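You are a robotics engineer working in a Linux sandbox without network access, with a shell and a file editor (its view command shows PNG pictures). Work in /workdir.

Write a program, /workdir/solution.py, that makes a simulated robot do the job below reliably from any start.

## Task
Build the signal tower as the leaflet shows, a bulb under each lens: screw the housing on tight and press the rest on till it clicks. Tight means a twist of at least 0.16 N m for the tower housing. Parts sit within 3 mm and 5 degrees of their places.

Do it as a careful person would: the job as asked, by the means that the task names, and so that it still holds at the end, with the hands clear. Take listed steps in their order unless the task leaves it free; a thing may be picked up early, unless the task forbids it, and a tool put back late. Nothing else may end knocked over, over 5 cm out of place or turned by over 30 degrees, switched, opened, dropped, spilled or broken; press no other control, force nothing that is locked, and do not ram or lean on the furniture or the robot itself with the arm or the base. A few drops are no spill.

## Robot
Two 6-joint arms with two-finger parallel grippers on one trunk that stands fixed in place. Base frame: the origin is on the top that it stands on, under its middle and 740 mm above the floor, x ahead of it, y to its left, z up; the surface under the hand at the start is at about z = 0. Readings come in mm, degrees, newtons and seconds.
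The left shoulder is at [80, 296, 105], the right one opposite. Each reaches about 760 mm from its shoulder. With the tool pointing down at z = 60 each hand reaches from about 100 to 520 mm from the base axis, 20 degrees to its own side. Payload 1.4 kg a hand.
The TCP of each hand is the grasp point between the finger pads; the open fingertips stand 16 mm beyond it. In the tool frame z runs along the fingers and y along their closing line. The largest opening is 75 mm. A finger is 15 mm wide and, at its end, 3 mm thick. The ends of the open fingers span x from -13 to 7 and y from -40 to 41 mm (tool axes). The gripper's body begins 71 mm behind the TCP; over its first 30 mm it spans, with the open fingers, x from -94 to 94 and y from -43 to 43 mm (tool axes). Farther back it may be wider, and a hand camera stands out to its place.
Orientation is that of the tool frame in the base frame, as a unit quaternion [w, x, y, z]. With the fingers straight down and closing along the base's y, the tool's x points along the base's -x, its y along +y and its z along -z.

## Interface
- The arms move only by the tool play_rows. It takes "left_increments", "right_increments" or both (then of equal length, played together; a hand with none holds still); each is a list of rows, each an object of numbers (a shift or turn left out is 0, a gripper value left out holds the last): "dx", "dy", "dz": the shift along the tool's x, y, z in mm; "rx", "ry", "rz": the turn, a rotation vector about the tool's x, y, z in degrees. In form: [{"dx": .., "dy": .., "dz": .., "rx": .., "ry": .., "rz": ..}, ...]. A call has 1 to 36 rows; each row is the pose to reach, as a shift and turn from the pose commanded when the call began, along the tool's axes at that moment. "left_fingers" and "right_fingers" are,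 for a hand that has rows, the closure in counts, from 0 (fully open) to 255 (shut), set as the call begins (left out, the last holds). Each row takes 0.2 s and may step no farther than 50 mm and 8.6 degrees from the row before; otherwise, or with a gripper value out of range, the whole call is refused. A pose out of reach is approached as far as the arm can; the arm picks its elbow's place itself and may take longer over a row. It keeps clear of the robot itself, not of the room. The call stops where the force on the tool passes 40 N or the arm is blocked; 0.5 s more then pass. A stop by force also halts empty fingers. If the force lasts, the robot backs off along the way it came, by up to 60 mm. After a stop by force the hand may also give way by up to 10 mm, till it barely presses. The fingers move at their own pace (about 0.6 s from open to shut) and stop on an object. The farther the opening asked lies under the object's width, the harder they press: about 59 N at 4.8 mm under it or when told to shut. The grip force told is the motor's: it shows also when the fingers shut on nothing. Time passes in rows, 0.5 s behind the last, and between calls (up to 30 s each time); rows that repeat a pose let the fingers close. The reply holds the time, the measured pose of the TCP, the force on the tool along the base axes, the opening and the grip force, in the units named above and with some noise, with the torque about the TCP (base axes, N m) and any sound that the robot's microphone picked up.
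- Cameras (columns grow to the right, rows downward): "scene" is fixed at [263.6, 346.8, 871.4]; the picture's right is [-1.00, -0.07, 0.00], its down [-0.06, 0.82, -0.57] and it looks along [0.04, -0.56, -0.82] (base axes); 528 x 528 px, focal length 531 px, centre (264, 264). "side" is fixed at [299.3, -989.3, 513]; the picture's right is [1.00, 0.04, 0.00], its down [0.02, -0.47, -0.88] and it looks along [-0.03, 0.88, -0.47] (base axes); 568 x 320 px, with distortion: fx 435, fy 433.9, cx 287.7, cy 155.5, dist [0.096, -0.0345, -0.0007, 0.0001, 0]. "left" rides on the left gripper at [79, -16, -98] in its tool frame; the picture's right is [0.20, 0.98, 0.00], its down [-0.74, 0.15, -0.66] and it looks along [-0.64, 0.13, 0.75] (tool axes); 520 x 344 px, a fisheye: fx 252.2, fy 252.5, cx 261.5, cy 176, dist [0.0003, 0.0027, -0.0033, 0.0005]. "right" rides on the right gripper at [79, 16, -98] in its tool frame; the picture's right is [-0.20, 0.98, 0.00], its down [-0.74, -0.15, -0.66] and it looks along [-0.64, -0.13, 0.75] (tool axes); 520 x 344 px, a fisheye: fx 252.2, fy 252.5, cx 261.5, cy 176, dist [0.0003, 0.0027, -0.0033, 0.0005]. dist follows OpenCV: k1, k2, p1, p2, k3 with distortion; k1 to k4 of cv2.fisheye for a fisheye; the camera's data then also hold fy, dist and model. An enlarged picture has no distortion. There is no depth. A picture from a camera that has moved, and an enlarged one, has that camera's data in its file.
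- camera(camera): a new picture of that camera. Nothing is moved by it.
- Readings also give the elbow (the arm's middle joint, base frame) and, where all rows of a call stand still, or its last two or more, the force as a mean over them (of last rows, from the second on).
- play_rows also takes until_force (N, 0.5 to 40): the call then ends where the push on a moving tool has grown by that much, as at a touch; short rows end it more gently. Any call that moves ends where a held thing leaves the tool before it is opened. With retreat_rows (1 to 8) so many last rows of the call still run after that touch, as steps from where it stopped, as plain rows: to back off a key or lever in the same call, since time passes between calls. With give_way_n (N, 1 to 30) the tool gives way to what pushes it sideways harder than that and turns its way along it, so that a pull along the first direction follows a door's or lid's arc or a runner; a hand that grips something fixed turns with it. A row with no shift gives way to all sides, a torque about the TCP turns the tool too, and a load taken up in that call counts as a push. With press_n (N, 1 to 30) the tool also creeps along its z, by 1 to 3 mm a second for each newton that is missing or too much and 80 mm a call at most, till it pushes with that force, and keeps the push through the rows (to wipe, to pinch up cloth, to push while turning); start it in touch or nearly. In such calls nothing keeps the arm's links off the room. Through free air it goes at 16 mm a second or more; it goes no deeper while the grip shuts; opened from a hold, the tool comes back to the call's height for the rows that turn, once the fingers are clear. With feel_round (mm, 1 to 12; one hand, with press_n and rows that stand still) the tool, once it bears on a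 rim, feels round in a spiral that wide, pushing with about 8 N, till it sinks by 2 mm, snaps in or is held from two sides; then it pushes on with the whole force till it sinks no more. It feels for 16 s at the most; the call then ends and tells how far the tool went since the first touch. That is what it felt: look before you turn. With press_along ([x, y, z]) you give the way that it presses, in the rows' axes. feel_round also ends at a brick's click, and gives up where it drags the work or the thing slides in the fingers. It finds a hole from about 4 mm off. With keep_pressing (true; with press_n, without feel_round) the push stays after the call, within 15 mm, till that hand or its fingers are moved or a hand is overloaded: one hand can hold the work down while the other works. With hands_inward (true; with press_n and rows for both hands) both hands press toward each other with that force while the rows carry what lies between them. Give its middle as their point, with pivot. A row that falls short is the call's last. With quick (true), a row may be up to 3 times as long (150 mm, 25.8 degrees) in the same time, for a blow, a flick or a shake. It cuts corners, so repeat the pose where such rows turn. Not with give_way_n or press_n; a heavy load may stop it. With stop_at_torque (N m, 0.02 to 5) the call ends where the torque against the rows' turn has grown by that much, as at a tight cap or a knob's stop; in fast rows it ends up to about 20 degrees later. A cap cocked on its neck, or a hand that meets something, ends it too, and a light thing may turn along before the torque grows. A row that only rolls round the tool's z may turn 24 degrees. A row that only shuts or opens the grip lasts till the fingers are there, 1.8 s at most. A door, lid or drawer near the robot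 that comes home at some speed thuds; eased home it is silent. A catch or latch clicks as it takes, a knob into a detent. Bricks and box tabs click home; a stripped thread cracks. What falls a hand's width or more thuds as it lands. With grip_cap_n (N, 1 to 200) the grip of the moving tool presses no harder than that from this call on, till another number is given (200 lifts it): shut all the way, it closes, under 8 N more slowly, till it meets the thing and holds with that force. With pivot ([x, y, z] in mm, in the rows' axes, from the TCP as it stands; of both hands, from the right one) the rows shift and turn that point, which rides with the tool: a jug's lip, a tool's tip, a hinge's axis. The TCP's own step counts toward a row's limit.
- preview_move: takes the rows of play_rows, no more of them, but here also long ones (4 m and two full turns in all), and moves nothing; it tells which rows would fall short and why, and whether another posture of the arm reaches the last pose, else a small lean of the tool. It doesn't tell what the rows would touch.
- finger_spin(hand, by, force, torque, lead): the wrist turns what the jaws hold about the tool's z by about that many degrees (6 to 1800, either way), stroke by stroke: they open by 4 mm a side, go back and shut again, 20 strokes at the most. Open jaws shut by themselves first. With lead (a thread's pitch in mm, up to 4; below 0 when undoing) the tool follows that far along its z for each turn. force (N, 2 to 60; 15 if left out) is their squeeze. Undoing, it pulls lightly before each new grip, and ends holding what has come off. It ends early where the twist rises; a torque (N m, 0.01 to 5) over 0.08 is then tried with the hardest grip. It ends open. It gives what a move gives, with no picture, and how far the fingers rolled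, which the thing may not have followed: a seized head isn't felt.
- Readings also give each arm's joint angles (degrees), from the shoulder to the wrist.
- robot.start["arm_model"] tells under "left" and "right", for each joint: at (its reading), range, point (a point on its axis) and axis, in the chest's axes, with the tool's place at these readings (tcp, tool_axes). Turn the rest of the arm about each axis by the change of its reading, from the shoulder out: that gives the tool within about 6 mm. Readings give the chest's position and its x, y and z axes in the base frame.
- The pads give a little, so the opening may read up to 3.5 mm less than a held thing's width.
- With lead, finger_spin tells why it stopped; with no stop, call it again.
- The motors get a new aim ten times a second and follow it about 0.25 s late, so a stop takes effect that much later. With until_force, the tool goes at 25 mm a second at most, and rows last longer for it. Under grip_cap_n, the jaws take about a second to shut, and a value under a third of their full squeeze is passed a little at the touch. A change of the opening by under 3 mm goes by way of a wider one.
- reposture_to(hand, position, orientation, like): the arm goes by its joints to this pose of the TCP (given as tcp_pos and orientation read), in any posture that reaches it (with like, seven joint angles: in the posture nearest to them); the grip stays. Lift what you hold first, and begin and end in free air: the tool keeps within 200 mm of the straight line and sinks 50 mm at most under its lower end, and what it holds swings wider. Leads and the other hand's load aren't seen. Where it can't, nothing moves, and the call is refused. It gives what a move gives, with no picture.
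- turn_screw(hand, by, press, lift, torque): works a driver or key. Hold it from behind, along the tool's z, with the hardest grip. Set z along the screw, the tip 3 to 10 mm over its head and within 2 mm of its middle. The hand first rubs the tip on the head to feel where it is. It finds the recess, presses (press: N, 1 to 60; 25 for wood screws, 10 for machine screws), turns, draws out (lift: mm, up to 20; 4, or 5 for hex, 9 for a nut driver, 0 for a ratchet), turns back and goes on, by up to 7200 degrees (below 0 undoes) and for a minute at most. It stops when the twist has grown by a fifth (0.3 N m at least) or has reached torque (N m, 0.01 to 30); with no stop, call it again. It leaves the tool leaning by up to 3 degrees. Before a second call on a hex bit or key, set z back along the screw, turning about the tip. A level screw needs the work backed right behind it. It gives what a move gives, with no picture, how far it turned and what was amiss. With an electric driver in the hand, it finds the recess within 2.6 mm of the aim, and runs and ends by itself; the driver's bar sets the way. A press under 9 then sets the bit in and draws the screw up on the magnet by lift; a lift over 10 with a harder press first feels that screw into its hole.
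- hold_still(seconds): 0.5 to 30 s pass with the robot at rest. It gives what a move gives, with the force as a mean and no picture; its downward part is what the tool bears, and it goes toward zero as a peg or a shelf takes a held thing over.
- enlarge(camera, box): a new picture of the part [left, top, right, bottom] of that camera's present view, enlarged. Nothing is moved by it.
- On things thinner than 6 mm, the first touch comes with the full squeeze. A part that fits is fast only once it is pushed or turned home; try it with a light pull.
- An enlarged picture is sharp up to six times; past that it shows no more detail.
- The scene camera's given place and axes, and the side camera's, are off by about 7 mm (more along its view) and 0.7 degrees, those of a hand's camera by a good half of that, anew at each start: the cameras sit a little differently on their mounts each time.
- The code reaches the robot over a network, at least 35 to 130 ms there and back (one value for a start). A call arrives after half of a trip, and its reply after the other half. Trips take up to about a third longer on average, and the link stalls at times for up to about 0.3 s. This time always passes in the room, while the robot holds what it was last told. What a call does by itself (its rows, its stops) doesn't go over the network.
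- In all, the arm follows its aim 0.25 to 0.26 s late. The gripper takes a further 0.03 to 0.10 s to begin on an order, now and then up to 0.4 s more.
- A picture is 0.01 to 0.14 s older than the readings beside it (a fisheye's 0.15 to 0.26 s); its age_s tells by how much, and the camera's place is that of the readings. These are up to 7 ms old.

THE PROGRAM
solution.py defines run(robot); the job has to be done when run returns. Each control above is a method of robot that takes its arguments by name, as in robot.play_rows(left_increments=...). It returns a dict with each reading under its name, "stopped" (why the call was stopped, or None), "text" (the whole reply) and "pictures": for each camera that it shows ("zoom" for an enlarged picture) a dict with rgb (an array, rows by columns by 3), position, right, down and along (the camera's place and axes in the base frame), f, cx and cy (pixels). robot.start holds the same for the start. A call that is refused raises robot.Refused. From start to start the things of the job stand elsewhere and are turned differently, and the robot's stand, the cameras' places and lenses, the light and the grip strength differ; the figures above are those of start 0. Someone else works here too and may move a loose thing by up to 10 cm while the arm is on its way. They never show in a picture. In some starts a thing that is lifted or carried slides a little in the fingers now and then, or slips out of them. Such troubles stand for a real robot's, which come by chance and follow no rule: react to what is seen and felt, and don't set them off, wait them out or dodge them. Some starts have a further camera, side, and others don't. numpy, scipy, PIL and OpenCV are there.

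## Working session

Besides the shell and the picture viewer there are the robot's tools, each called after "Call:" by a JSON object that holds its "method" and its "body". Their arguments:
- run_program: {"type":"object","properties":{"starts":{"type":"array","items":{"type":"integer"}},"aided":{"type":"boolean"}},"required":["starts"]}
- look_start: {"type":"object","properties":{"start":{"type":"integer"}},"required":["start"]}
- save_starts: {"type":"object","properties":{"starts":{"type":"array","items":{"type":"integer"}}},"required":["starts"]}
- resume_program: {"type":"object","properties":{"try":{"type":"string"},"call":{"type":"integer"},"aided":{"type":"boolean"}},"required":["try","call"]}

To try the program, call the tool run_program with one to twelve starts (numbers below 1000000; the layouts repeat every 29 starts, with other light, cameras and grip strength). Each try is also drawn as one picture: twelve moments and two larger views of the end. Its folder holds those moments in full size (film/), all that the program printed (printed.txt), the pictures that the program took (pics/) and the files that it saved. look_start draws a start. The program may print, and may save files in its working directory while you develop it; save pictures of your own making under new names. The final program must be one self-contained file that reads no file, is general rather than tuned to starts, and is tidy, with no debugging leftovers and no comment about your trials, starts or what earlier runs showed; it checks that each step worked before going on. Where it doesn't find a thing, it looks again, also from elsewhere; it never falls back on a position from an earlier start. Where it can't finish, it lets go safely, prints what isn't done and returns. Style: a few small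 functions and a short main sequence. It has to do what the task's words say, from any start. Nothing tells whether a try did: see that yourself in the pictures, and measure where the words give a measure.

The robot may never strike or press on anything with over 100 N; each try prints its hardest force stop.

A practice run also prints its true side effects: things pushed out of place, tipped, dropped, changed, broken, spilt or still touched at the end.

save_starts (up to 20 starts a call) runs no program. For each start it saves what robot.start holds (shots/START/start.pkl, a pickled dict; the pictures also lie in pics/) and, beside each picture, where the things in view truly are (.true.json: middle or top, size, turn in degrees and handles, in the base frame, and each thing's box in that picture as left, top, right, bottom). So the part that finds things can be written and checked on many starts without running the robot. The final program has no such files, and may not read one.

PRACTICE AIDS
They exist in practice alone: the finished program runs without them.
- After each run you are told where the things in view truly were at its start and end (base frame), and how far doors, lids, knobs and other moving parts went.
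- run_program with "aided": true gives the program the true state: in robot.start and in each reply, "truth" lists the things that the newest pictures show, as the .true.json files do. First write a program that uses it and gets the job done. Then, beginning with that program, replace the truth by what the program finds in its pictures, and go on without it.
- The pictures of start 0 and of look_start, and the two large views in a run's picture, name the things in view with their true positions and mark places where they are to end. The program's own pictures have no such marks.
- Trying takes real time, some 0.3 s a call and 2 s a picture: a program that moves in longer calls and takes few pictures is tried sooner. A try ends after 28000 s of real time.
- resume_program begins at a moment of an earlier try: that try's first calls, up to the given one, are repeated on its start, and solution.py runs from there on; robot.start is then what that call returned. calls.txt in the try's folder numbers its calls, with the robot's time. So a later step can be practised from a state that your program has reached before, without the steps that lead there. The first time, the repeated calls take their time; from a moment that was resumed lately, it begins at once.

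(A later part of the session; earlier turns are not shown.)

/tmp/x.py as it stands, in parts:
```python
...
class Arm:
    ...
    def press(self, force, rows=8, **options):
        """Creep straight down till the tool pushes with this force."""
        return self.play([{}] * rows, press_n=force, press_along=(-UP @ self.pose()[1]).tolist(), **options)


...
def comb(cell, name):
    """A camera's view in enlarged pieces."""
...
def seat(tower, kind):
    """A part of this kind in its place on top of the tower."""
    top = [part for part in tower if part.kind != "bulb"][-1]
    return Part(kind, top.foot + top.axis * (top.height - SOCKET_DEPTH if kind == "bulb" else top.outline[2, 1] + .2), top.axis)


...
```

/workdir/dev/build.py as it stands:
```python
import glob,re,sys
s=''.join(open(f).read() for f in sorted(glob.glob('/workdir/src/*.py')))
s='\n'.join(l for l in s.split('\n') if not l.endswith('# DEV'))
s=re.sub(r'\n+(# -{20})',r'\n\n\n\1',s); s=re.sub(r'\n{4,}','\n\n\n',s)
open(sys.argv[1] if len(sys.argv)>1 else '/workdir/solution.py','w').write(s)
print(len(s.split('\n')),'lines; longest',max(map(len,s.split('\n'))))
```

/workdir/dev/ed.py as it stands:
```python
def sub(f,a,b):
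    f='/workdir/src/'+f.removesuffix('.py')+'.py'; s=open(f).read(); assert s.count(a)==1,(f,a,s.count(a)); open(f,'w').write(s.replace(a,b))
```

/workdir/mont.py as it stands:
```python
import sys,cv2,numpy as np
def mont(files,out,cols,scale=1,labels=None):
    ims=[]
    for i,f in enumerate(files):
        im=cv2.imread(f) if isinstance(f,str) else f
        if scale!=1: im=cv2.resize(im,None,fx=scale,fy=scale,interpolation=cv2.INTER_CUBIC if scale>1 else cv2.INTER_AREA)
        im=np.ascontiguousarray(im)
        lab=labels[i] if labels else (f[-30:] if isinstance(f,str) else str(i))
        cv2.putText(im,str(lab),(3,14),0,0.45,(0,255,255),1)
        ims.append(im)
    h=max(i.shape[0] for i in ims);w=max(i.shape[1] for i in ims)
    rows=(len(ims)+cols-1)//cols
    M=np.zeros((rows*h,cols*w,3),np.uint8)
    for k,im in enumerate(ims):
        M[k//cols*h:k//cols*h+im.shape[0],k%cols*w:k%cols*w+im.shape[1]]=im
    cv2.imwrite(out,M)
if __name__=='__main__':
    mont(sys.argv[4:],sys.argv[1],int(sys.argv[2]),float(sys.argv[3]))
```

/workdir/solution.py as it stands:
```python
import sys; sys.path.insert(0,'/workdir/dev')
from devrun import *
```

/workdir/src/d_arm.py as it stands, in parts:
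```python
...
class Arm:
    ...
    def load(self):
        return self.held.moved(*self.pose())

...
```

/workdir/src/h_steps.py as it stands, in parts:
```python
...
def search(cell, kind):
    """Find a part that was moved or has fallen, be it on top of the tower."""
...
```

```bash
cd /workdir && for s in 129 131; do grep -E "^checkpoint 09|^== red" runs/047_start$s/out.txt; done; python3 - <<'E'
import glob,re,subprocess
fs=[]
for s in (129,131):
    n=int(re.search(r'checkpoint 09 call (\d+)',open(f'runs/047_start{s}/out.txt').read()).group(1))
    F=[f for f in sorted(glob.glob(f'runs/047_start{s}/fit_*')) if n-14<int(f.split('_')[-2])<=n]
    fs+=[F[-1],F[max(len(F)-7,0)]]
subprocess.run(['python3','mont.py','v/a.png','4','0.8']+fs)
E
grep -vE "^  (held|miss|tower|stroke|sight)|^checkpoint" runs/047_start128/out.txt | cut -c1-150 | awk '/== buzzer/,0' | awk '{ if ($1=="search" && $3=="[]") c++; else { if (c) print "  ("c" empty views)"; c=0; print } }' | head -90
```

```text
== red t 1050 call 213
checkpoint 09 call 249
== red t 962 call 185
== red t 1005 call 200
checkpoint 09 call 247
== buzzer t 2063 call 400
take buzzer [ 326.18 -320.85    0.  ] right 28.0 -5.1
  pressed heard: snap [-1.7, -5.2, 8.7] [ 1.68  0.93 -2.2 ]
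== cap t 2099 call 418
take cap [159.02 118.76   0.  ] right 35.0 -5.3
  pressed  [-3.7, -2.9, 10.2] [ 1.41  0.26 -1.4 ]
  pressed  [-3.6, -2.5, 9.4] [ 1.42  1.66 -1.08]
  pressed  [-3.7, -1.6, 9.7] [ 1.51  0.1  -1.05]
  pressed  [-5.1, -4.0, 7.7] [ 1.11  1.74 -0.35]
trouble: the cap did not go home
== cap t 2239 call 457
take cap [ 422.31 -269.88    0.  ] right 35.0 -5.9
  pressed  [-4.3, -0.7, 7.6] [ 2.72 -1.75 -1.07]
  pressed  [-4.4, -1.4, 6.7] [ 2.72 -0.96 -0.57]
  pressed  [-4.8, 0.1, 9.5] [ 3.3  -2.35 -1.21]
  pressed heard: snap [-2.6, 2.3, 3.5] [ 2.2  -3.22 -0.86]
The tower is built.
```

View /workdir/v/a.png

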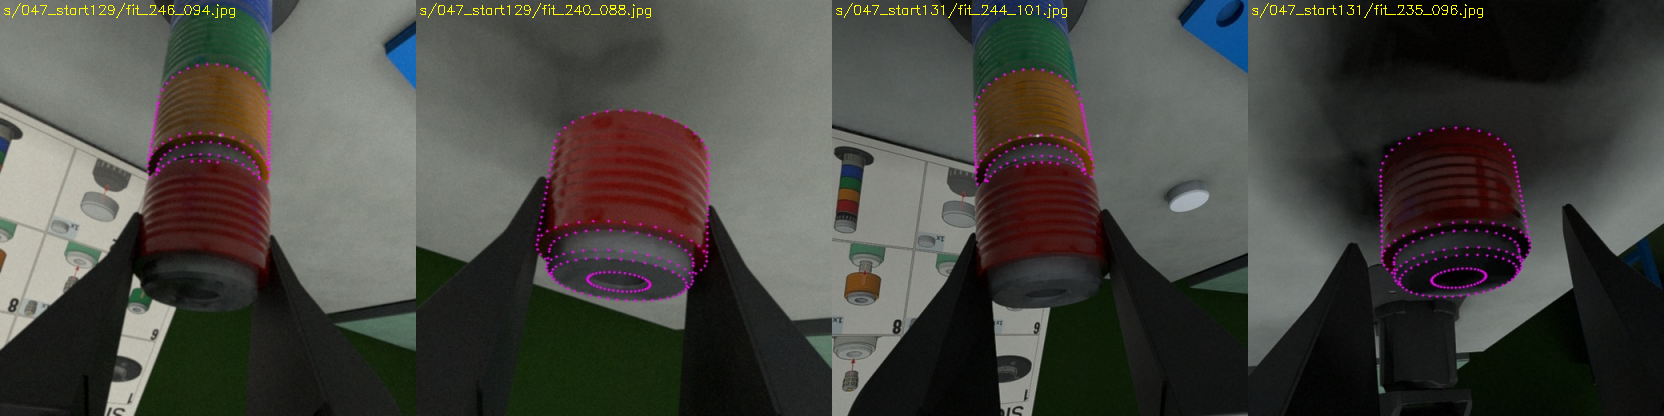

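```bash
cd /workdir && python3 - <<'E'
import glob,re,subprocess,pickle
fs=[]
for s in (129,131):
    n=int(re.search(r'checkpoint 09 call (\d+)',open(f'runs/047_start{s}/out.txt').read()).group(1))
    F=[f for f in sorted(glob.glob(f'runs/047_start{s}/fit_*')) if n-14<int(f.split('_')[-2])<=n]
    print([f[-11:-4] for f in F])
    calls=sorted({f.split('_')[-2] for f in F}); first=[c for c in calls if sum(f.split('_')[-2]==c for f in F)>1][0]
    fs+=[[f for f in F if f.split('_')[-2]==first][-1]]
f=open('runs/047_start128/log.pks','rb'); i=-1
try:
    while True:
        n,k,r=pickle.load(f); i+=1
        if i>418 and 'press_n' in k: print(i,k['press_n'],r['t'],r['right_tcp_pos'],r.get('right_mean force'),[l[:230] for l in r['text'].split('\n') if l.strip() and not l.startswith(('left_','right_','chest','t:','left joints allow','right joints allow'))])
except EOFError: pass
F=[f for f in sorted(glob.glob(f'runs/047_start128/fit_*')) if 418<int(f.split('_')[-2])<=445]
print([f[-11:-4] for f in F])
subprocess.run(['python3','mont.py','v/a.png','4','0.8']+fs+[F[-1],F[len(F)//2]])
E
grep -h -A40 "== cap" runs/04[7]_start*/out.txt runs/039_start*/out.txt | grep -E "pressed|== cap" | awk '/== cap/{printf "\n"} /pressed/{printf "%s ", ($2=="heard:")?"S":"-"}' | sort | uniq -c
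```

```text
['236_087', '240_088', '242_089', '242_090', '244_091', '244_092', '246_093', '246_094']
['235_096', '239_097', '241_098', '241_099', '244_100', '244_101']
437 8 1294.1 [298.1, -198.8, 232.7] [-2.51, -1.65, 6.91] []
438 15 1311.0 [298.4, -197.1, 232.8] [-3.67, -3.04, 8.51] ['the right tool went since the first touch: [0.1, 0.3, 0.0]']
448 8 1325.5 [298.7, -199.2, 232.6] [-2.7, -1.51, 6.76] []
449 15 1342.3 [298.7, -197.0, 233.0] [-4.05, -2.84, 8.65] ['the right tool went since the first touch: [0.3, 0.5, 0.3]']
455 3 1360.6 [418.8, -268.9, 29.8] [-0.86, -0.43, 2.78] []
473 8 1391.2 [294.7, -197.4, 233.4] [-3.2, -0.28, 6.8] []
474 15 1408.0 [294.9, -196.2, 233.7] [-5.03, -0.85, 8.52] ['the right tool went since the first touch: [0.2, 0.3, 0.4]']
482 8 1420.3 [293.7, -196.1, 232.5] [-2.94, 0.14, 6.74] []
483 15 1426.5 [293.2, -197.2, 232.7] [-4.53, -0.16, 8.86] ['the right tool went since the first touch: [-0.6, -0.9, -0.4]', 'heard: snap', 'stopped in row 8 (right hand): it sank and bears again, or is held from two sides; the commanded pose is now the measured one']
['420_372', '423_373', '427_374', '429_375', '429_376', '432_377', '432_378', '434_379', '434_380', '436_381', '436_382', '441_383', '441_384', '443_385', '443_386', '445_387', '445_388']
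      3 
      1 - - - - 
      1 - - - S 
     18 - S 
      5 S 
```

View /workdir/v/a.png

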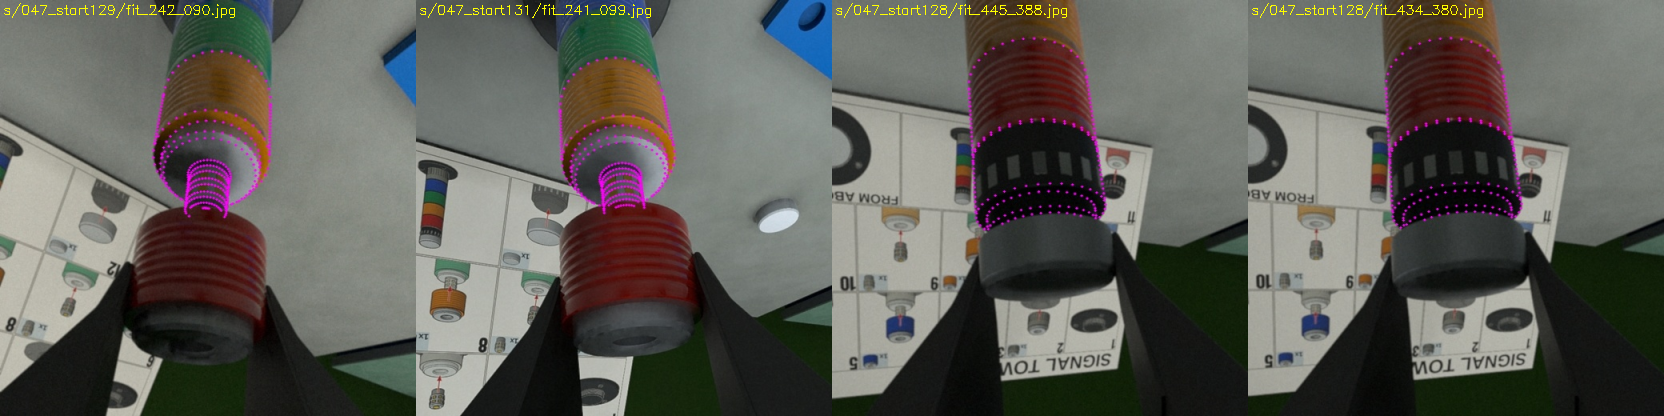

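```bash
cd /workdir && cat runs/047_start*/out.txt runs/039_start*/out.txt | grep -E "^  pressed|^== " | awk '/^== /{printf "\n%s ", $2} /pressed/{printf "%s ", ($2=="heard:")?"S":"-"}' | sort | uniq -c; for s in 128 137 131; do echo "#### $s"; grep -vE "^  (held|miss|tower|stroke|sight|pressed)|^checkpoint" runs/047_start$s/out.txt | sed 's/np.float32//g; s/array//g' | cut -c1-130 | awk '{ if ($1=="search" && $3=="[]") c++; else { if (c) print "  ("c" empty views)"; c=0; print } }' | grep -A22 "^trouble: the .* arm was stopped" | grep -vE "^(take|== )" | cut -c1-120 | head -48; done
```

```text
      1 
     24 blue S 
      3 bulb 
      3 bulb - S 
     93 bulb S 
      2 buzzer 
     24 buzzer S 
      2 cap 
      1 cap - - - - 
      1 cap - - - S 
     18 cap - S 
      5 cap S 
     24 green S 
      5 housing 
     24 housing - 
      1 orange 
     24 orange S 
      6 red 
     24 red S 
#### 128
trouble: the right arm was stopped: stopped in row 12 (right hand): the held thing left the tool; the commanded pose is 
  examine housing [ 297.52 -203.12   11.2 ] []
  search right [(([ 149., -120.,   20.]), (0.58)), (([351.,  -2.,  25.]), (0.57))]
  examine housing [ 148.57 -120.      0.  ] [(([ 145.43, -120.36,   23.07]), ([-0.,  0., -1.]), (0.70328027))]
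ferry housing [ 145.52 -120.41   41.13] [-0.  0. -1.] [ 120. -120.    0.] right 50.0 -30.0
ferry housing [ 137.87 -111.45   25.3 ] [-0.95 -0.32  0.  ] [ 120. -120.    0.] right 50.0 -30.0
trouble: the right arm was stopped: stopped in row 11 (right hand): the held thing left the tool; the commanded pose is 
  (2 empty views)
  search left [(([ 328., -200.,   22.]), (0.57)), (([51., -9., 28.]), (0.57))]
  examine housing [ 327.64 -199.9     0.  ] []
  examine housing [50.88 -8.77  0.  ] []
  search scene [(([ 154., -172.,   25.]), (0.54))]
  examine housing [ 153.56 -171.61    0.  ] []
  (2 empty views)
  search scene [(([405., -75.,  27.]), (0.53))]
  examine housing [404.51 -74.52   0.  ] []
  (2 empty views)
  search scene [(([ -23., -259.,   24.]), (0.63)), (([ -22., -161.,   23.]), (0.6))]
  examine housing [ -21.59 -160.59    0.  ] []
  (1 empty views)
  search scene [(([ -24., -260.,   25.]), (0.65)), (([172.,  29.,  23.]), (0.59))]
  examine housing [171.51  28.84   0.  ] []
  (8 empty views)
  search side [(([-68.,   1.,  26.]), (0.57)), (([ 225., -119.,   17.]), (0.53))]
  examine housing [ 225.12 -119.37    0.  ] []
  (2 empty views)
  search side [(([434., -71.,  26.]), (0.54)), (([497.,  34.,  26.]), (0.53))]
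  examine housing [434.4  -70.59   0.  ] []
#### 137
trouble: the left arm was stopped: stopped in row 12 (left hand): the held thing left the tool; the commanded pose is no
  (1 empty views)
  search left [(([314.,  35.,  17.]), (0.82)), (([226.,  16.,  23.]), (0.62))]
  examine buzzer [313.76  35.33   0.  ] [(([317.42,  29.31,  14.75]), ([ 0., -0., -1.]), (0.79731137))]
ferry buzzer [317.4   29.39  31.13] [ 0. -0. -1.] [240.   0.   0.] right 50.0 -30.0
ferry buzzer [252.22  -5.22  25.  ] [-0.94  0.34  0.  ] [240.   0.   0.] left 50.0 -30.0
The tower is built.
#### 131
trouble: the right arm was stopped: stopped in row 9 (right hand): the held thing left the tool; the commanded pose is n
  (5 empty views)
  search scene [(([ 63., 156.,  23.]), (0.76))]
  examine red [ 62.56 156.39   0.  ] [(([ 61.02, 158.16,  24.63]), ([ 0.56, -0.83, -0.  ]), (0.7990304))]
ferry red [ 49.61 175.19  24.99] [ 0.56 -0.83 -0.  ] [ 60. 120.   0.] right 50.0 -30.0
trouble: the right arm was stopped: stopped in row 10 (right hand): the held thing left the tool; the commanded pose is 
  search right [(([ 276., -102.,   24.]), (0.65)), (([ 367., -155.,   20.]), (0.61))]
  examine buzzer [ 276.07 -101.8     0.  ] []
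  examine buzzer [ 366.86 -155.02    0.  ] []
  (1 empty views)
  search left [(([284., -79.,  15.]), (0.58))]
  examine buzzer [283.96 -78.95   0.  ] []
  search scene [(([ 411., -353.,   16.]), (0.8))]
  examine buzzer [ 411.25 -353.38    0.  ] [(([ 410.8 , -353.11,   15.36]), ([0., 0., 1.]), (0.8102354))]
trouble: the left arm was stopped: stopped in row 11 (left hand): the held thing left the tool; the commanded pose is no
  search left [(([429., 146.,   9.]), (0.89))]
  examine cap [428.88 146.5    0.  ] [(([431.19, 143.81,   8.53]), ([0., 0., 1.]), (0.8589038))]
trouble: the right arm was stopped: stopped in row 11 (right hand): the held thing left the tool; the commanded pose is 
  search left [(([432., 122.,   9.]), (0.87))]
  examine cap [432.5  122.12   0.  ] [(([433.34, 121.21,   8.54]), ([0., 0., 1.]), (0.8752561))]
The tower is built.
```

```bash
cd /workdir && grep -vE "^  (held|miss|tower|stroke|sight|pressed)|^checkpoint" runs/047_start128/out.txt | sed 's/np.float32//g; s/array//g' | cut -c1-140 > /tmp/o.txt; grep -c search /tmp/o.txt; grep -c examine /tmp/o.txt; grep -n "^==" /tmp/o.txt | head -5; awk '/^== bulb/{exit} {print}' /tmp/o.txt | grep -v '\[\]$' | tail -12; grep -B8 "row 11" runs/047_start128/out.txt | cut -c1-140 | head -12; sed -n '/row 11/,/^== bulb/p' /tmp/o.txt | grep examine | awk '{print $3,$4,$5}' | tr '\n' ' '
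```

```text
31
14
7:== housing t 361 call 16
10:== housing t 412 call 28
17:== housing t 597 call 68
64:== bulb t 1639 call 252
66:== blue t 1681 call 267
  search scene [(([ -23., -259.,   24.]), (0.63)), (([ -22., -161.,   23.]), (0.6))]
  search scene [(([ -24., -260.,   25.]), (0.65)), (([172.,  29.,  23.]), (0.59))]
  search side [(([-68.,   1.,  26.]), (0.57)), (([ 225., -119.,   17.]), (0.53))]
  search side [(([434., -71.,  26.]), (0.54)), (([497.,  34.,  26.]), (0.53))]
  search side [(([ 225., -120.,   18.]), (0.56)), (([  89., -184.,   26.]), (0.55))]
  search right [(([185.,  70.,  24.]), (0.58))]
  search right [(([  79., -139.,   16.]), (0.85)), (([190.,  70.,  22.]), (0.59))]
  examine housing [  79.36 -139.48    0.  ] [(([  77.66, -141.  ,   23.42]), ([-0.01,  0.03, -1.  ]), (0.7225775))]
ferry housing [  77.91 -141.53   41.71] [-0.01  0.03 -1.  ] [ 120. -120.    0.] right -30.0 50.0
ferry housing [ 102.06 -126.35   25.3 ] [0.93 0.36 0.  ] [  90. -120.    0.] left -30.0 50.0
take housing [  89.59 -124.      0.  ] left 35.0 -4.8
tighten right 19 0.0
  sight housing [ 0.18  0.88 -1.34] 0.83 None
  sight housing [ 0.61 -2.33  1.78] 0.85 None
  held [-11.92  -0.29   2.04] [0.77 0.01 0.64] 0.77 49.0
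  held [-11.55   0.37   2.14] [0.77 0.01 0.64] 0.76 49.0
ferry housing [ 137.87 -111.45   25.3 ] [-0.95 -0.32  0.  ] [ 120. -120.    0.] right 50.0 -30.0
  sight housing [8.37 3.66 1.6 ] 0.79 None
  sight housing [ 0.98 -1.48 -0.47] 0.81 None
  held [-9.54  0.39 25.62] [ 0.65 -0.   -0.76] 0.84 48.6
trouble: the right arm was stopped: stopped in row 11 (right hand): the held thing left the tool; the commanded pose is now the measured one
[ 327.64 -199.9 [50.88 -8.77 0. [ 153.56 -171.61 [404.51 -74.52 0. [ -21.59 -160.59 [171.51 28.84 0. [ 225.12 -119.37 [434.4 -70.59 0. [ 224.7 -120.43 [ 88.73 -184.11 [184.6 70.18 0. [ 79.36 -139.48 
```

View /workdir/runs/047_start128/film.png

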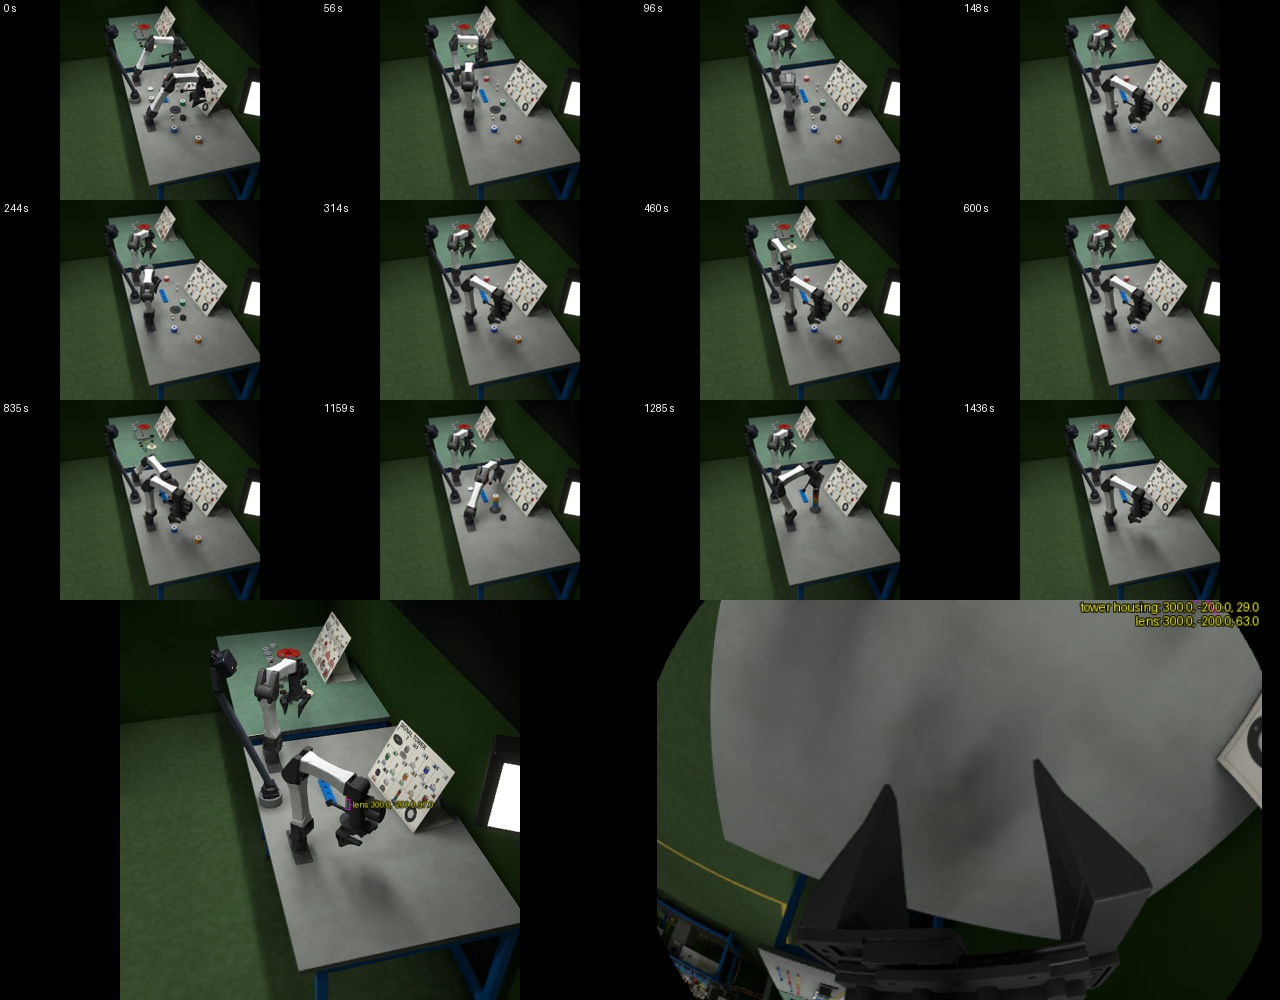

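```bash
cd /workdir && cat runs/047_start*/out.txt runs/039_start*/out.txt | awk '/^== /{k=$2} /pressed/ && k=="bulb" && $2!="heard:" {print prev; print; getline; print} {prev=$0}'; cat runs/047_start*/out.txt runs/039_start*/out.txt | awk '/^== /{k=$2} /pressed/{z=$NF; gsub(/\]/,"",z); if (z=="") {z=$(NF-1)}; z+=0; key=k" "($2=="heard:"?"S":"-"); n[key]++; if(!(key in lo)||z<lo[key])lo[key]=z; if(!(key in hi)||z>hi[key])hi[key]=z} END{for(k in n) print k,n[k],lo[k],hi[k]}' | sort
```

```text
  miss [-1.96  0.43 -0.42] 0.5
  pressed  [-1.6, 0.3, 7.3] [-2.06  1.64  6.17]
  pressed heard: snap [-1.5, -0.5, 4.1] [1.07 0.67 0.25]
  miss [ 0.05  0.74 -0.17] 0.3
  pressed  [-0.7, 0.1, 5.2] [-1.6   1.03  5.6 ]
  pressed heard: snap [-0.8, -1.4, 4.1] [ 2.45 -1.11 -0.45]
  miss [0.07 0.13 0.36] 0.2
  pressed  [-1.6, 2.3, 4.5] [1.4  1.14 4.65]
  pressed heard: snap [0.0, -0.9, 5.5] [ 2.61 -1.96 -1.45]
blue S 24 -1.77 -0.18
bulb - 3 4.65 6.17
bulb S 96 -3.16 0.58
buzzer S 24 -2.2 -0.88
cap - 25 -1.4 -0.35
cap S 24 -2.94 -0.64
green S 24 -1.94 -0.56
housing - 24 1.92 7.15
orange S 24 -1.41 -0.65
red S 24 -1.66 -0.07
```

```bash
cd /workdir/dev && python3 - <<'E'
from ed import sub
sub('h_steps','''    for options in ({"force": 8, "rows": 12}, {"force": 15, "feel_round": 4}):
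        arm.press(**options)
''','''    options = {}
    for force in (8, 15, 20):
        arm.press(force, rows=12, **options)
''')
sub('h_steps','''            return True
    return False


def add(''','''            return True
        on_rim = (arm.load().foot - seat(cell.tower, arm.held.kind).foot)[2] > 2.5
        options = {"feel_round": 4} if on_rim else {}
    return False


def add(''')
sub('f_task','''                yield from comb(cell, arm.hand) if closely else []''','''                yield from islice(comb(cell, arm.hand), None if closely else 1)''')
sub('a_geometry','''from copy import copy
''','''from copy import copy
from itertools import islice
''')
E
python3 build.py /tmp/x.py; grep -n "^map\|survey time" ../runs/047_start*/out.txt | cut -c1-60 | grep survey | awk '{print $3}' | tr '\n' ' '; grep -h "^checkpoint 00" ../runs/047_start*/out.txt ../runs/039_start*/out.txt | awk '{print $4}' | tr '\n' ' '; grep -B3 -A12 "not where" ../runs/047_start129/out.txt | sed 's/np.float32//g; s/array//g' | cut -c1-140 | grep -v "^  held\|tower"
```

```text
1557 lines; longest 128
445 355 374 352 303 446 453 434 303 378 380 361 26 16 16 16 16 26 27 26 16 16 16 16 16 16 12 16 16 16 16 12 26 21 16 51 take bulb [332.86 448.04   0.  ] left 22.0 -2.9
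  sight bulb [-6.2   2.89 -7.84] 0.14 None
  sight bulb [-8.13 -6.45 -8.91] 0.14 None
trouble: the bulb is not where it was
== bulb t 801 call 142
take bulb [262.68 424.19   0.  ] left 22.0 -3.7
  sight bulb [-3.87 -3.88 -3.65] 0.14 None
  sight bulb [ -6.8  -13.16  -7.02] 0.17 None
trouble: the bulb is not where it was
== bulb t 823 call 149
  search left [(([363., 290.,  13.]), (0.77))]
  examine bulb [362.68 289.75   0.  ] [(([363.36, 289.74,  14.23]), ([0., 0., 1.]), (0.69017774))]
take bulb [363.36 289.74   0.  ] left 15.0 -7.7
  sight bulb [ 0.1  -0.17  0.79] 0.64 bulb
  sight bulb [ 0.49  2.52 -1.39] 0.59 bulb
  miss [-0.43  1.23 -0.32] 1.6
```

```bash
cd /workdir && grep -E "^map|^take|^ferry|^trouble|search|examine" runs/047_start129/out.txt | sed 's/np.float32//g; s/array//g' | cut -c1-330; ls runs/047_start129 | grep -E "fit_1(3[5-9]|4[0-9])"; python3 mont.py v/a.png 4 0.7 $(ls runs/047_start129/fit_1{3[5-9],4[0-9]}* 2>/dev/null | head -4) runs/047_start129/film/0[4-7]*
```

```text
map base(352,215|0.72) bulb(264,426|0.70) bulb(253,424|0.77) bulb(336,449|0.79) bulb(325,448|0.80) buzz(492,195|0.80) bulb(162,46|0.80) hous(134,190|0.85) oran(188,-102|0.86) gree(571,373|0.91) blue(270,172|0.91) red(664,328|0.92) cap(576,613|0.93)
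take housing [133.77 190.32   0.  ] left 0.0 -8.5
take bulb [256.51 422.66   0.  ] left 22.0 -12.1
take blue [270.77 170.28   0.  ] left 22.0 -3.2
take bulb [334.08 447.22   0.  ] left 22.0 -12.8
take green [577.18 372.37   0.  ] left 28.0 -3.0
take bulb [332.86 448.04   0.  ] left 22.0 -2.9
trouble: the bulb is not where it was
take bulb [262.68 424.19   0.  ] left 22.0 -3.7
trouble: the bulb is not where it was
  search left [(([363., 290.,  13.]), (0.77))]
  examine bulb [362.68 289.75   0.  ] [(([363.36, 289.74,  14.23]), ([0., 0., 1.]), (0.69017774))]
take bulb [363.36 289.74   0.  ] left 15.0 -7.7
take orange [ 188.41 -103.95    0.  ] left 28.0 -3.0
take bulb [164.2   43.51   0.  ] left 28.0 -3.2
ferry red [672.7  329.25   0.  ] [0. 0. 1.] [600. 270.   0.] left 42.0 42.0
take red [602.87 270.64   0.  ] left 28.0 -3.6
take buzzer [500.36 195.32   0.  ] left 35.0 -4.5
take cap [584.15 614.34   0.  ] left 35.0 -14.6
fit_137_043.jpg
fit_139_044.jpg
fit_144_045.jpg
fit_146_046.jpg
```

View /workdir/v/a.png

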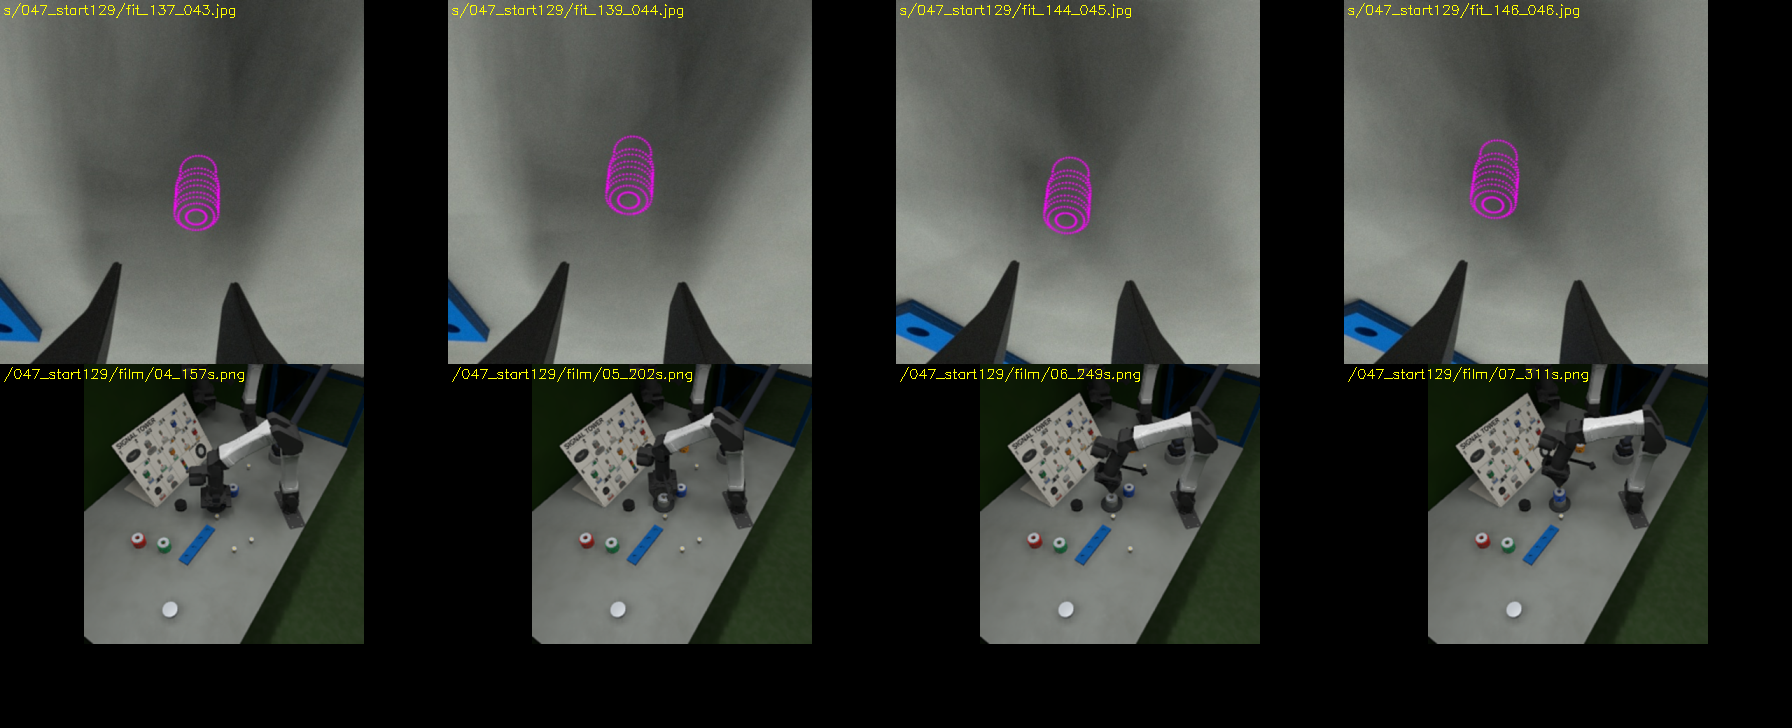

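```bash
cd /workdir; wc -l src/*.py; cat solution.py | head -5; cat dev/build.py
```

```text
  158 src/a_geometry.py
  129 src/b_vision.py
  270 src/c_parts.py
  188 src/d_arm.py
  230 src/e_cell.py
   81 src/f_task.py
  152 src/g_plan.py
  356 src/h_steps.py
 1564 total
import sys; sys.path.insert(0,'/workdir/dev')
from devrun import *
import glob,re,sys
s=''.join(open(f).read() for f in sorted(glob.glob('/workdir/src/*.py')))
s='\n'.join(l for l in s.split('\n') if not l.endswith('# DEV'))
s=re.sub(r'\n+(# -{20})',r'\n\n\n\1',s); s=re.sub(r'\n{4,}','\n\n\n',s)
open(sys.argv[1] if len(sys.argv)>1 else '/workdir/solution.py','w').write(s)
print(len(s.split('\n')),'lines; longest',max(map(len,s.split('\n'))))
```

```bash
cd /workdir; cat src/a_geometry.py src/b_vision.py
```

```text
"""Build the signal tower: housing, four times bulb and lens, buzzer, cap.

The parts are found by fitting their turned outlines to the pictures. The same sightings
calibrate the arms and the cameras. Lengths are in mm, in the robot's base frame.
"""
from collections import Counter
from contextlib import suppress
from copy import copy
from itertools import islice

import cv2
import numpy as np
from scipy.optimize import least_squares
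from scipy.sparse.csgraph import shortest_path
from scipy.spatial import cKDTree
from scipy.spatial.transform import Rotation

UP = np.array([0., 0., 1.])
ORDER = ["housing", "bulb", "blue", "bulb", "green", "bulb", "orange", "bulb", "red", "buzzer", "cap"]


class Trouble(Exception):
    """A step did not work."""


class NoWay(Trouble):
    """An arm cannot get there."""


# ---------------------------------------------------------------- geometry

def unit(v):
    return v / (np.linalg.norm(v, axis=-1, keepdims=True) + 1e-12)


def dot(a, b):
    return np.sum(a * b, axis=-1)


def turned(R, v):
    return (R @ v[..., None])[..., 0]


def rotation(vector):
    return Rotation.from_rotvec(vector).as_matrix()


def heading(angle):
    return np.stack([np.cos(angle), np.sin(angle), 0 * angle], -1)


def angle_between(a, b):
    return np.degrees(np.arccos(np.clip(dot(a, b), -1, 1)))


def frame_about(axis, toward):
    """Axes with z along the axis and x as near as can be to the given direction."""
    y = unit(np.cross(axis, toward))
    return np.stack([np.cross(y, axis), y, axis + 0 * y], -1)


def grid(span, step):
    x = np.arange(-(span // step), span // step + 1) * step
    return np.stack(np.broadcast_arrays(x[None, :], x[:, None], 0.), -1)


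def gaps_to(posts, points):
    """The distances from points to upright posts (x, y, radius, height); below 0 inside."""
    posts = np.reshape(posts, (-1, 4))
    beside = np.linalg.norm(points[..., None, :2] - posts[:, :2], axis=-1) - posts[:, 2]
    above = points[..., None, 2] - posts[:, 3]
    return np.where((beside > 0) & (above > 0), np.hypot(beside, above), np.maximum(beside, above))


def tool_axes(azimuth, tilt):
    """The fingers close level and point down, leaning by the tilt toward the azimuth (radians)."""
    azimuth, tilt = np.broadcast_arrays(azimuth, tilt)
    z = np.sin(tilt)[..., None] * heading(azimuth) - np.cos(tilt)[..., None] * UP
    y = np.cross(UP, heading(azimuth))
    return np.stack([np.cross(y, z), y, z], -1)


# ---------------------------------------------------------------- kinematics

SHOULDER = {"left": np.array([60., 300., 105.]), "right": np.array([60., -300., 105.])}
OFFSET, UPPER_ARM, FOREARM, WRIST_LINK, TOOL = 20., 264., 252.3, 74.1, np.array([44., 0., 166.1])
LIMITS = np.radians([[-145, -85, 14, -71, -80, -115], [145, 115, 156, 99.5, 80, 115]])
HOME = np.radians([0, 25, 59, 96, 0, 0])
MOUNT = {"left": (np.array([78.8, -16.3, -97.8]), rotation(np.radians([-34.36, -27.98, 74.71]))),
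         "right": (np.array([78.5, 16.3, -98.3]), rotation(np.radians([-29.49, -36.27, 96.79])))}


def chain(q):
    """Shoulder, elbow, wrist, wrist centre and TCP (from the first axis), and the tool's axes."""
    out = heading(q[..., 0])
    across = np.cross(UP, out)
    points = [OFFSET * out]
    for length, pitch in zip((UPPER_ARM, FOREARM, WRIST_LINK), np.moveaxis(np.cumsum(q[..., 1:4], -1), -1, 0)):
        link = np.sin(pitch)[..., None] * out + np.cos(pitch)[..., None] * UP
        points.append(points[-1] + length * link)
    z = np.cos(q[..., 4:5]) * link + np.sin(q[..., 4:5]) * across
    x = np.cross(across, link)
    x = np.cos(q[..., 5:6]) * x + np.sin(q[..., 5:6]) * np.cross(z, x)
    R = np.stack([x, np.cross(z, x), z], -1)
    return [*points, points[-1] + R @ TOOL], R


def joints(tcp, R, least_bend=0.):
    """The inverse of chain; a pose out of reach gets the least bend at the elbow."""
    centre = tcp - R @ TOOL
    out = unit(centre * [1, 1, 0])
    across = np.cross(UP, out)
    side = dot(R[..., 2], across)
    link = unit(R[..., 2] - side[..., None] * across)
    wrist = centre - WRIST_LINK * link - OFFSET * out
    stretch = (dot(wrist, wrist) - UPPER_ARM ** 2 - FOREARM ** 2) / (2 * UPPER_ARM * FOREARM)
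    bend = np.arccos(np.clip(stretch, -1, np.cos(least_bend)))
    lean = np.arctan2(dot(wrist, out), wrist[..., 2])
    lean = lean - np.arctan2(FOREARM * np.sin(bend), UPPER_ARM + FOREARM * np.cos(bend))
    pitch = np.arctan2(dot(link, out), link[..., 2]) % (2 * np.pi)
    x = np.cross(across, link)
    roll = np.arctan2(dot(np.cross(x, R[..., 0]), R[..., 2]), dot(x, R[..., 0]))
    return np.stack([np.arctan2(out[..., 1], out[..., 0]), lean, bend, pitch - lean - bend, np.arcsin(side), roll], -1)


# What calibration finds for each arm and camera, by its likely size: shift and turn of the camera,
# then for an arm the joints' offsets, its own shift, the sag of shoulder and wrist, and its mount's lean.
ARM_SPREAD = np.r_[[3.] * 3, [.005] * 3, np.radians([.7, .7, .7, 4, 2.5, 2.5]), [4.] * 3, .005, .02, .012, .012]
FIXED_SPREAD = np.r_[[6.] * 3, [.01] * 3]


def joint_error(error, q):
    sag = np.zeros(np.shape(q))
    sag[..., 1] = error[15] * np.sin(q[..., 1])
    sag[..., 3] = error[16] * np.sin(q[..., 1:4].sum(-1))
    return error[6:12] + sag


def arm_frame(hand, error):
    """Where an arm's first axis truly stands, and its mount's axes."""
    axes = rotation([*error[17:], 0])
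    return SHOULDER[hand] + error[12:15] + chain(HOME)[0][-1] - axes @ chain(HOME + error[6:12])[0][-1], axes


def true_pose(hand, error, q):
    (origin, axes), (points, R) = arm_frame(hand, error), chain(q)
    return origin + points[-1] @ axes.T, axes @ R


def true_camera(name, error, place, axes):
    """Where a camera truly is, from the place and axes that its picture gives."""
    if name in MOUNT:
        R = axes @ MOUNT[name][1].T
        q = joints(place - R @ MOUNT[name][0] - SHOULDER[name], R)
        tcp, R = true_pose(name, error, q + joint_error(error, q))
        place, axes = tcp + R @ MOUNT[name][0], R @ MOUNT[name][1]
    return place + axes @ error[:3], axes @ rotation(error[3:6])


# ---------------------------------------------------------------- pictures

class View:
    """A picture with its camera."""

    def __init__(self, name, picture):
        self.name, self.rgb, self.blurred = name, picture["rgb"], {}
        axes = np.stack([picture["right"], picture["down"], picture["along"]], 1)
        self.told = np.array(picture["position"], float), Rotation.from_matrix(axes).as_matrix()
        self.eye, self.axes = self.told
        self.focal = np.array([picture["f"], picture.get("fy", picture["f"])])
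        self.middle = np.array([picture["cx"], picture["cy"]]) - .5
        self.lens, self.dist = picture.get("model"), picture.get("dist")
        self.size = np.array(self.rgb.shape[1::-1])

    def correct(self, error):
        self.eye, self.axes = true_camera(self.name, error, *self.told)
        return self

    def project(self, points):
        local = (points - self.eye) @ self.axes
        if self.lens == "fisheye":
            r = np.hypot(local[..., 0], local[..., 1]) + 1e-9
            angle = np.minimum(np.arctan2(r, local[..., 2]), 1.6)
            xy = local[..., :2] * (angle * np.polyval([*self.dist[::-1], 1], angle ** 2) / r)[..., None]
        else:
            xy = local[..., :2] / np.maximum(local[..., 2:], 1.)
            if self.lens == "radial":
                xy = xy * np.polyval([self.dist[1], self.dist[0], 1], np.minimum(dot(xy, xy), 1))[..., None]
        return xy * self.focal + self.middle

    def inside(self, pixels):
        ok = np.all((pixels > 2) & (pixels < self.size - 3), -1)
        return ok & (np.linalg.norm(pixels - self.middle, axis=-1) < 255) if self.lens == "fisheye" else ok

    def scale(self, point):
        """Pixels for each mm at this point."""
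        return self.focal[0] / np.linalg.norm(point - self.eye)

    def colours(self, pixels, blur=1.):
        """The logarithm of the colour at these pixels, so that shade cancels in differences."""
        blur = round(max(blur, .5) * 2) / 2
        if blur not in self.blurred:
            self.blurred[blur] = cv2.GaussianBlur(np.log(self.rgb.astype(np.float32) + 12), (0, 0), blur)
        count = pixels.size // 2
        rows = np.zeros((count // 1024 + 1, 1024, 2), np.float32)
        rows.reshape(-1, 2)[:count] = np.clip(pixels, -9, 9999).reshape(-1, 2)
        found = cv2.remap(self.blurred[blur], rows, None, cv2.INTER_LINEAR, None, cv2.BORDER_REPLICATE)
        return found.reshape(-1, 3)[:count].reshape(*pixels.shape[:-1], 3)

    def contrast(self, pixels, directions, blur=1.):
        step = directions * blur
        return np.linalg.norm(self.colours(pixels + step, blur) - self.colours(pixels - step, blur), axis=-1)


# ---------------------------------------------------------------- the leaflet

LEAFLET_WIDTH, LEAFLET_LENGTH, LEAFLET_DEPTH, LEAFLET_LEAN = 420., 297., 193., np.radians(27)
BLUE, GREEN, ORANGE, RED, INK = np.array([[-17, -12, -4], [-17, -6, -10], [-1, -6, -15], [-3, -16, -15], [-12] * 3]) / 10
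# Place on the sheet, way to the blank paper on either side, and colour against that paper.
DRAWINGS = [(80, 219, 28, BLUE), (-163, 131, 28, GREEN), (0, 131, 28, ORANGE), (162, 131, 28, RED), (20, 61, 24, RED),
            (20, 40, 24, GREEN), (20, 17, 28, INK), (-163, 49, 29, INK), (142, 68, 38, INK), (142, 20, 38, INK),
            (-162, 215, 45, INK), (-81, 219, 28, INK / 2), (-81, 15, 30, INK * .7), (162, 186, 29, BLUE * .3),
            (-81, 99, 29, GREEN * .3), (81, 99, 29, ORANGE * .3), (162, 99, 27, ORANGE * .3), (-163, 12, 29, RED * .35)]


def leaflet_fit(view, poses):
    """How many drawings show at each pose (x, y of the lower edge's middle, direction of that edge)."""
    along = heading(poses[:, 2])
    slope = np.sin(LEAFLET_LEAN) * np.cross(UP, along) + np.cos(LEAFLET_LEAN) * UP
    foot = poses * [1, 1, 0]
    total = np.zeros(len(poses))
    hopeful = np.flatnonzero(dot(np.cross(along, slope), view.eye - foot) > 0)
    for count, (u, w, beside, colour) in enumerate(DRAWINGS):
        hopeful = hopeful[total[hopeful] > 0] if count == 4 else hopeful
        if not len(hopeful):
            break
        places = u + beside * np.array([[0], [-1], [1]])
        pixels = view.project((foot[hopeful] + w * slope[hopeful])[:, None] + along[hopeful, None] * places)
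        seen = view.colours(pixels, 1.5)
        miss = seen[:, :1] - seen[:, 1:] - colour
        miss -= .4 * miss.mean(-1, keepdims=True)
        match = np.maximum(1 - 2 * np.sqrt(dot(miss, miss).max(1) / (colour @ colour)), 0)
        total[hopeful] += match * view.inside(pixels[:, 0])
    return total


def best_poses(views, middle, spans, steps, count):
    ranges = [m + np.arange(-a, a + 1e-6, b) for m, a, b in zip(middle, spans, steps)]
    poses = np.stack(np.meshgrid(*ranges), -1).reshape(-1, 3)
    scores = sum(leaflet_fit(view, poses) for view in views)
    return [(scores[i], poses[i]) for i in np.argsort(-scores)[:count]]


def find_leaflet(views):
    """The number of drawings seen, and the leaflet's pose."""
    rough = best_poses(views, (480, 0, 0), (300, 480, np.pi), (10, 10, .08), 20)
    return max((best_poses(views, pose, (12, 12, .08), (3, 3, .02), 1)[0] for _, pose in rough), key=lambda b: b[0])


def leaflet_faces(pose):
    """The leaflet and its prop as a prism: outward normals and their offsets."""
    along = heading(pose[2])
    back = np.cross(UP, along)
    foot = pose * [1, 1, 0]
    ridge = foot + LEAFLET_LENGTH * (np.sin(LEAFLET_LEAN) * back + np.cos(LEAFLET_LEAN) * UP)
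    rear = foot + LEAFLET_DEPTH * back
    faces = [(unit(np.cross(along, ridge - foot)), foot), (unit(np.cross(ridge - rear, along)), rear), (UP, ridge),
             (along, foot + along * LEAFLET_WIDTH / 2), (-along, foot - along * LEAFLET_WIDTH / 2), (-back, foot)]
    return np.array([n for n, _ in faces]), np.array([n @ p for n, p in faces])



def find_wall(views, leaflet):
    """The green wall just beyond the table's edge behind the leaflet: its normal and offset."""
    places = (grid(750, 15) + [380, 0, 0]).reshape(-1, 3)
    green = False
    for view in views:
        pixels = view.project(places)
        r, g, b = view.colours(pixels).T
        near = np.linalg.norm(places - view.eye, axis=1) < 5 * view.eye[2]
        green = green | view.inside(pixels) & near & (g > np.maximum(r, b) + .15)
    rear = leaflet * [1, 1, 0] + LEAFLET_DEPTH * np.cross(UP, heading(leaflet[2]))
    normals, offsets = np.cross(UP, heading(leaflet[2] + np.radians(np.arange(-30, 31, 2)))), np.arange(-30, 180, 10)
    beyond = ((places[green] - rear) @ normals.T)[..., None] - offsets
    votes = np.sum(np.sign(beyond) * (np.abs(beyond) < 60), 0)
    i, j = np.unravel_index(votes.argmax(), votes.shape)
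    return normals[i], normals[i] @ rear + offsets[j] + 30
```

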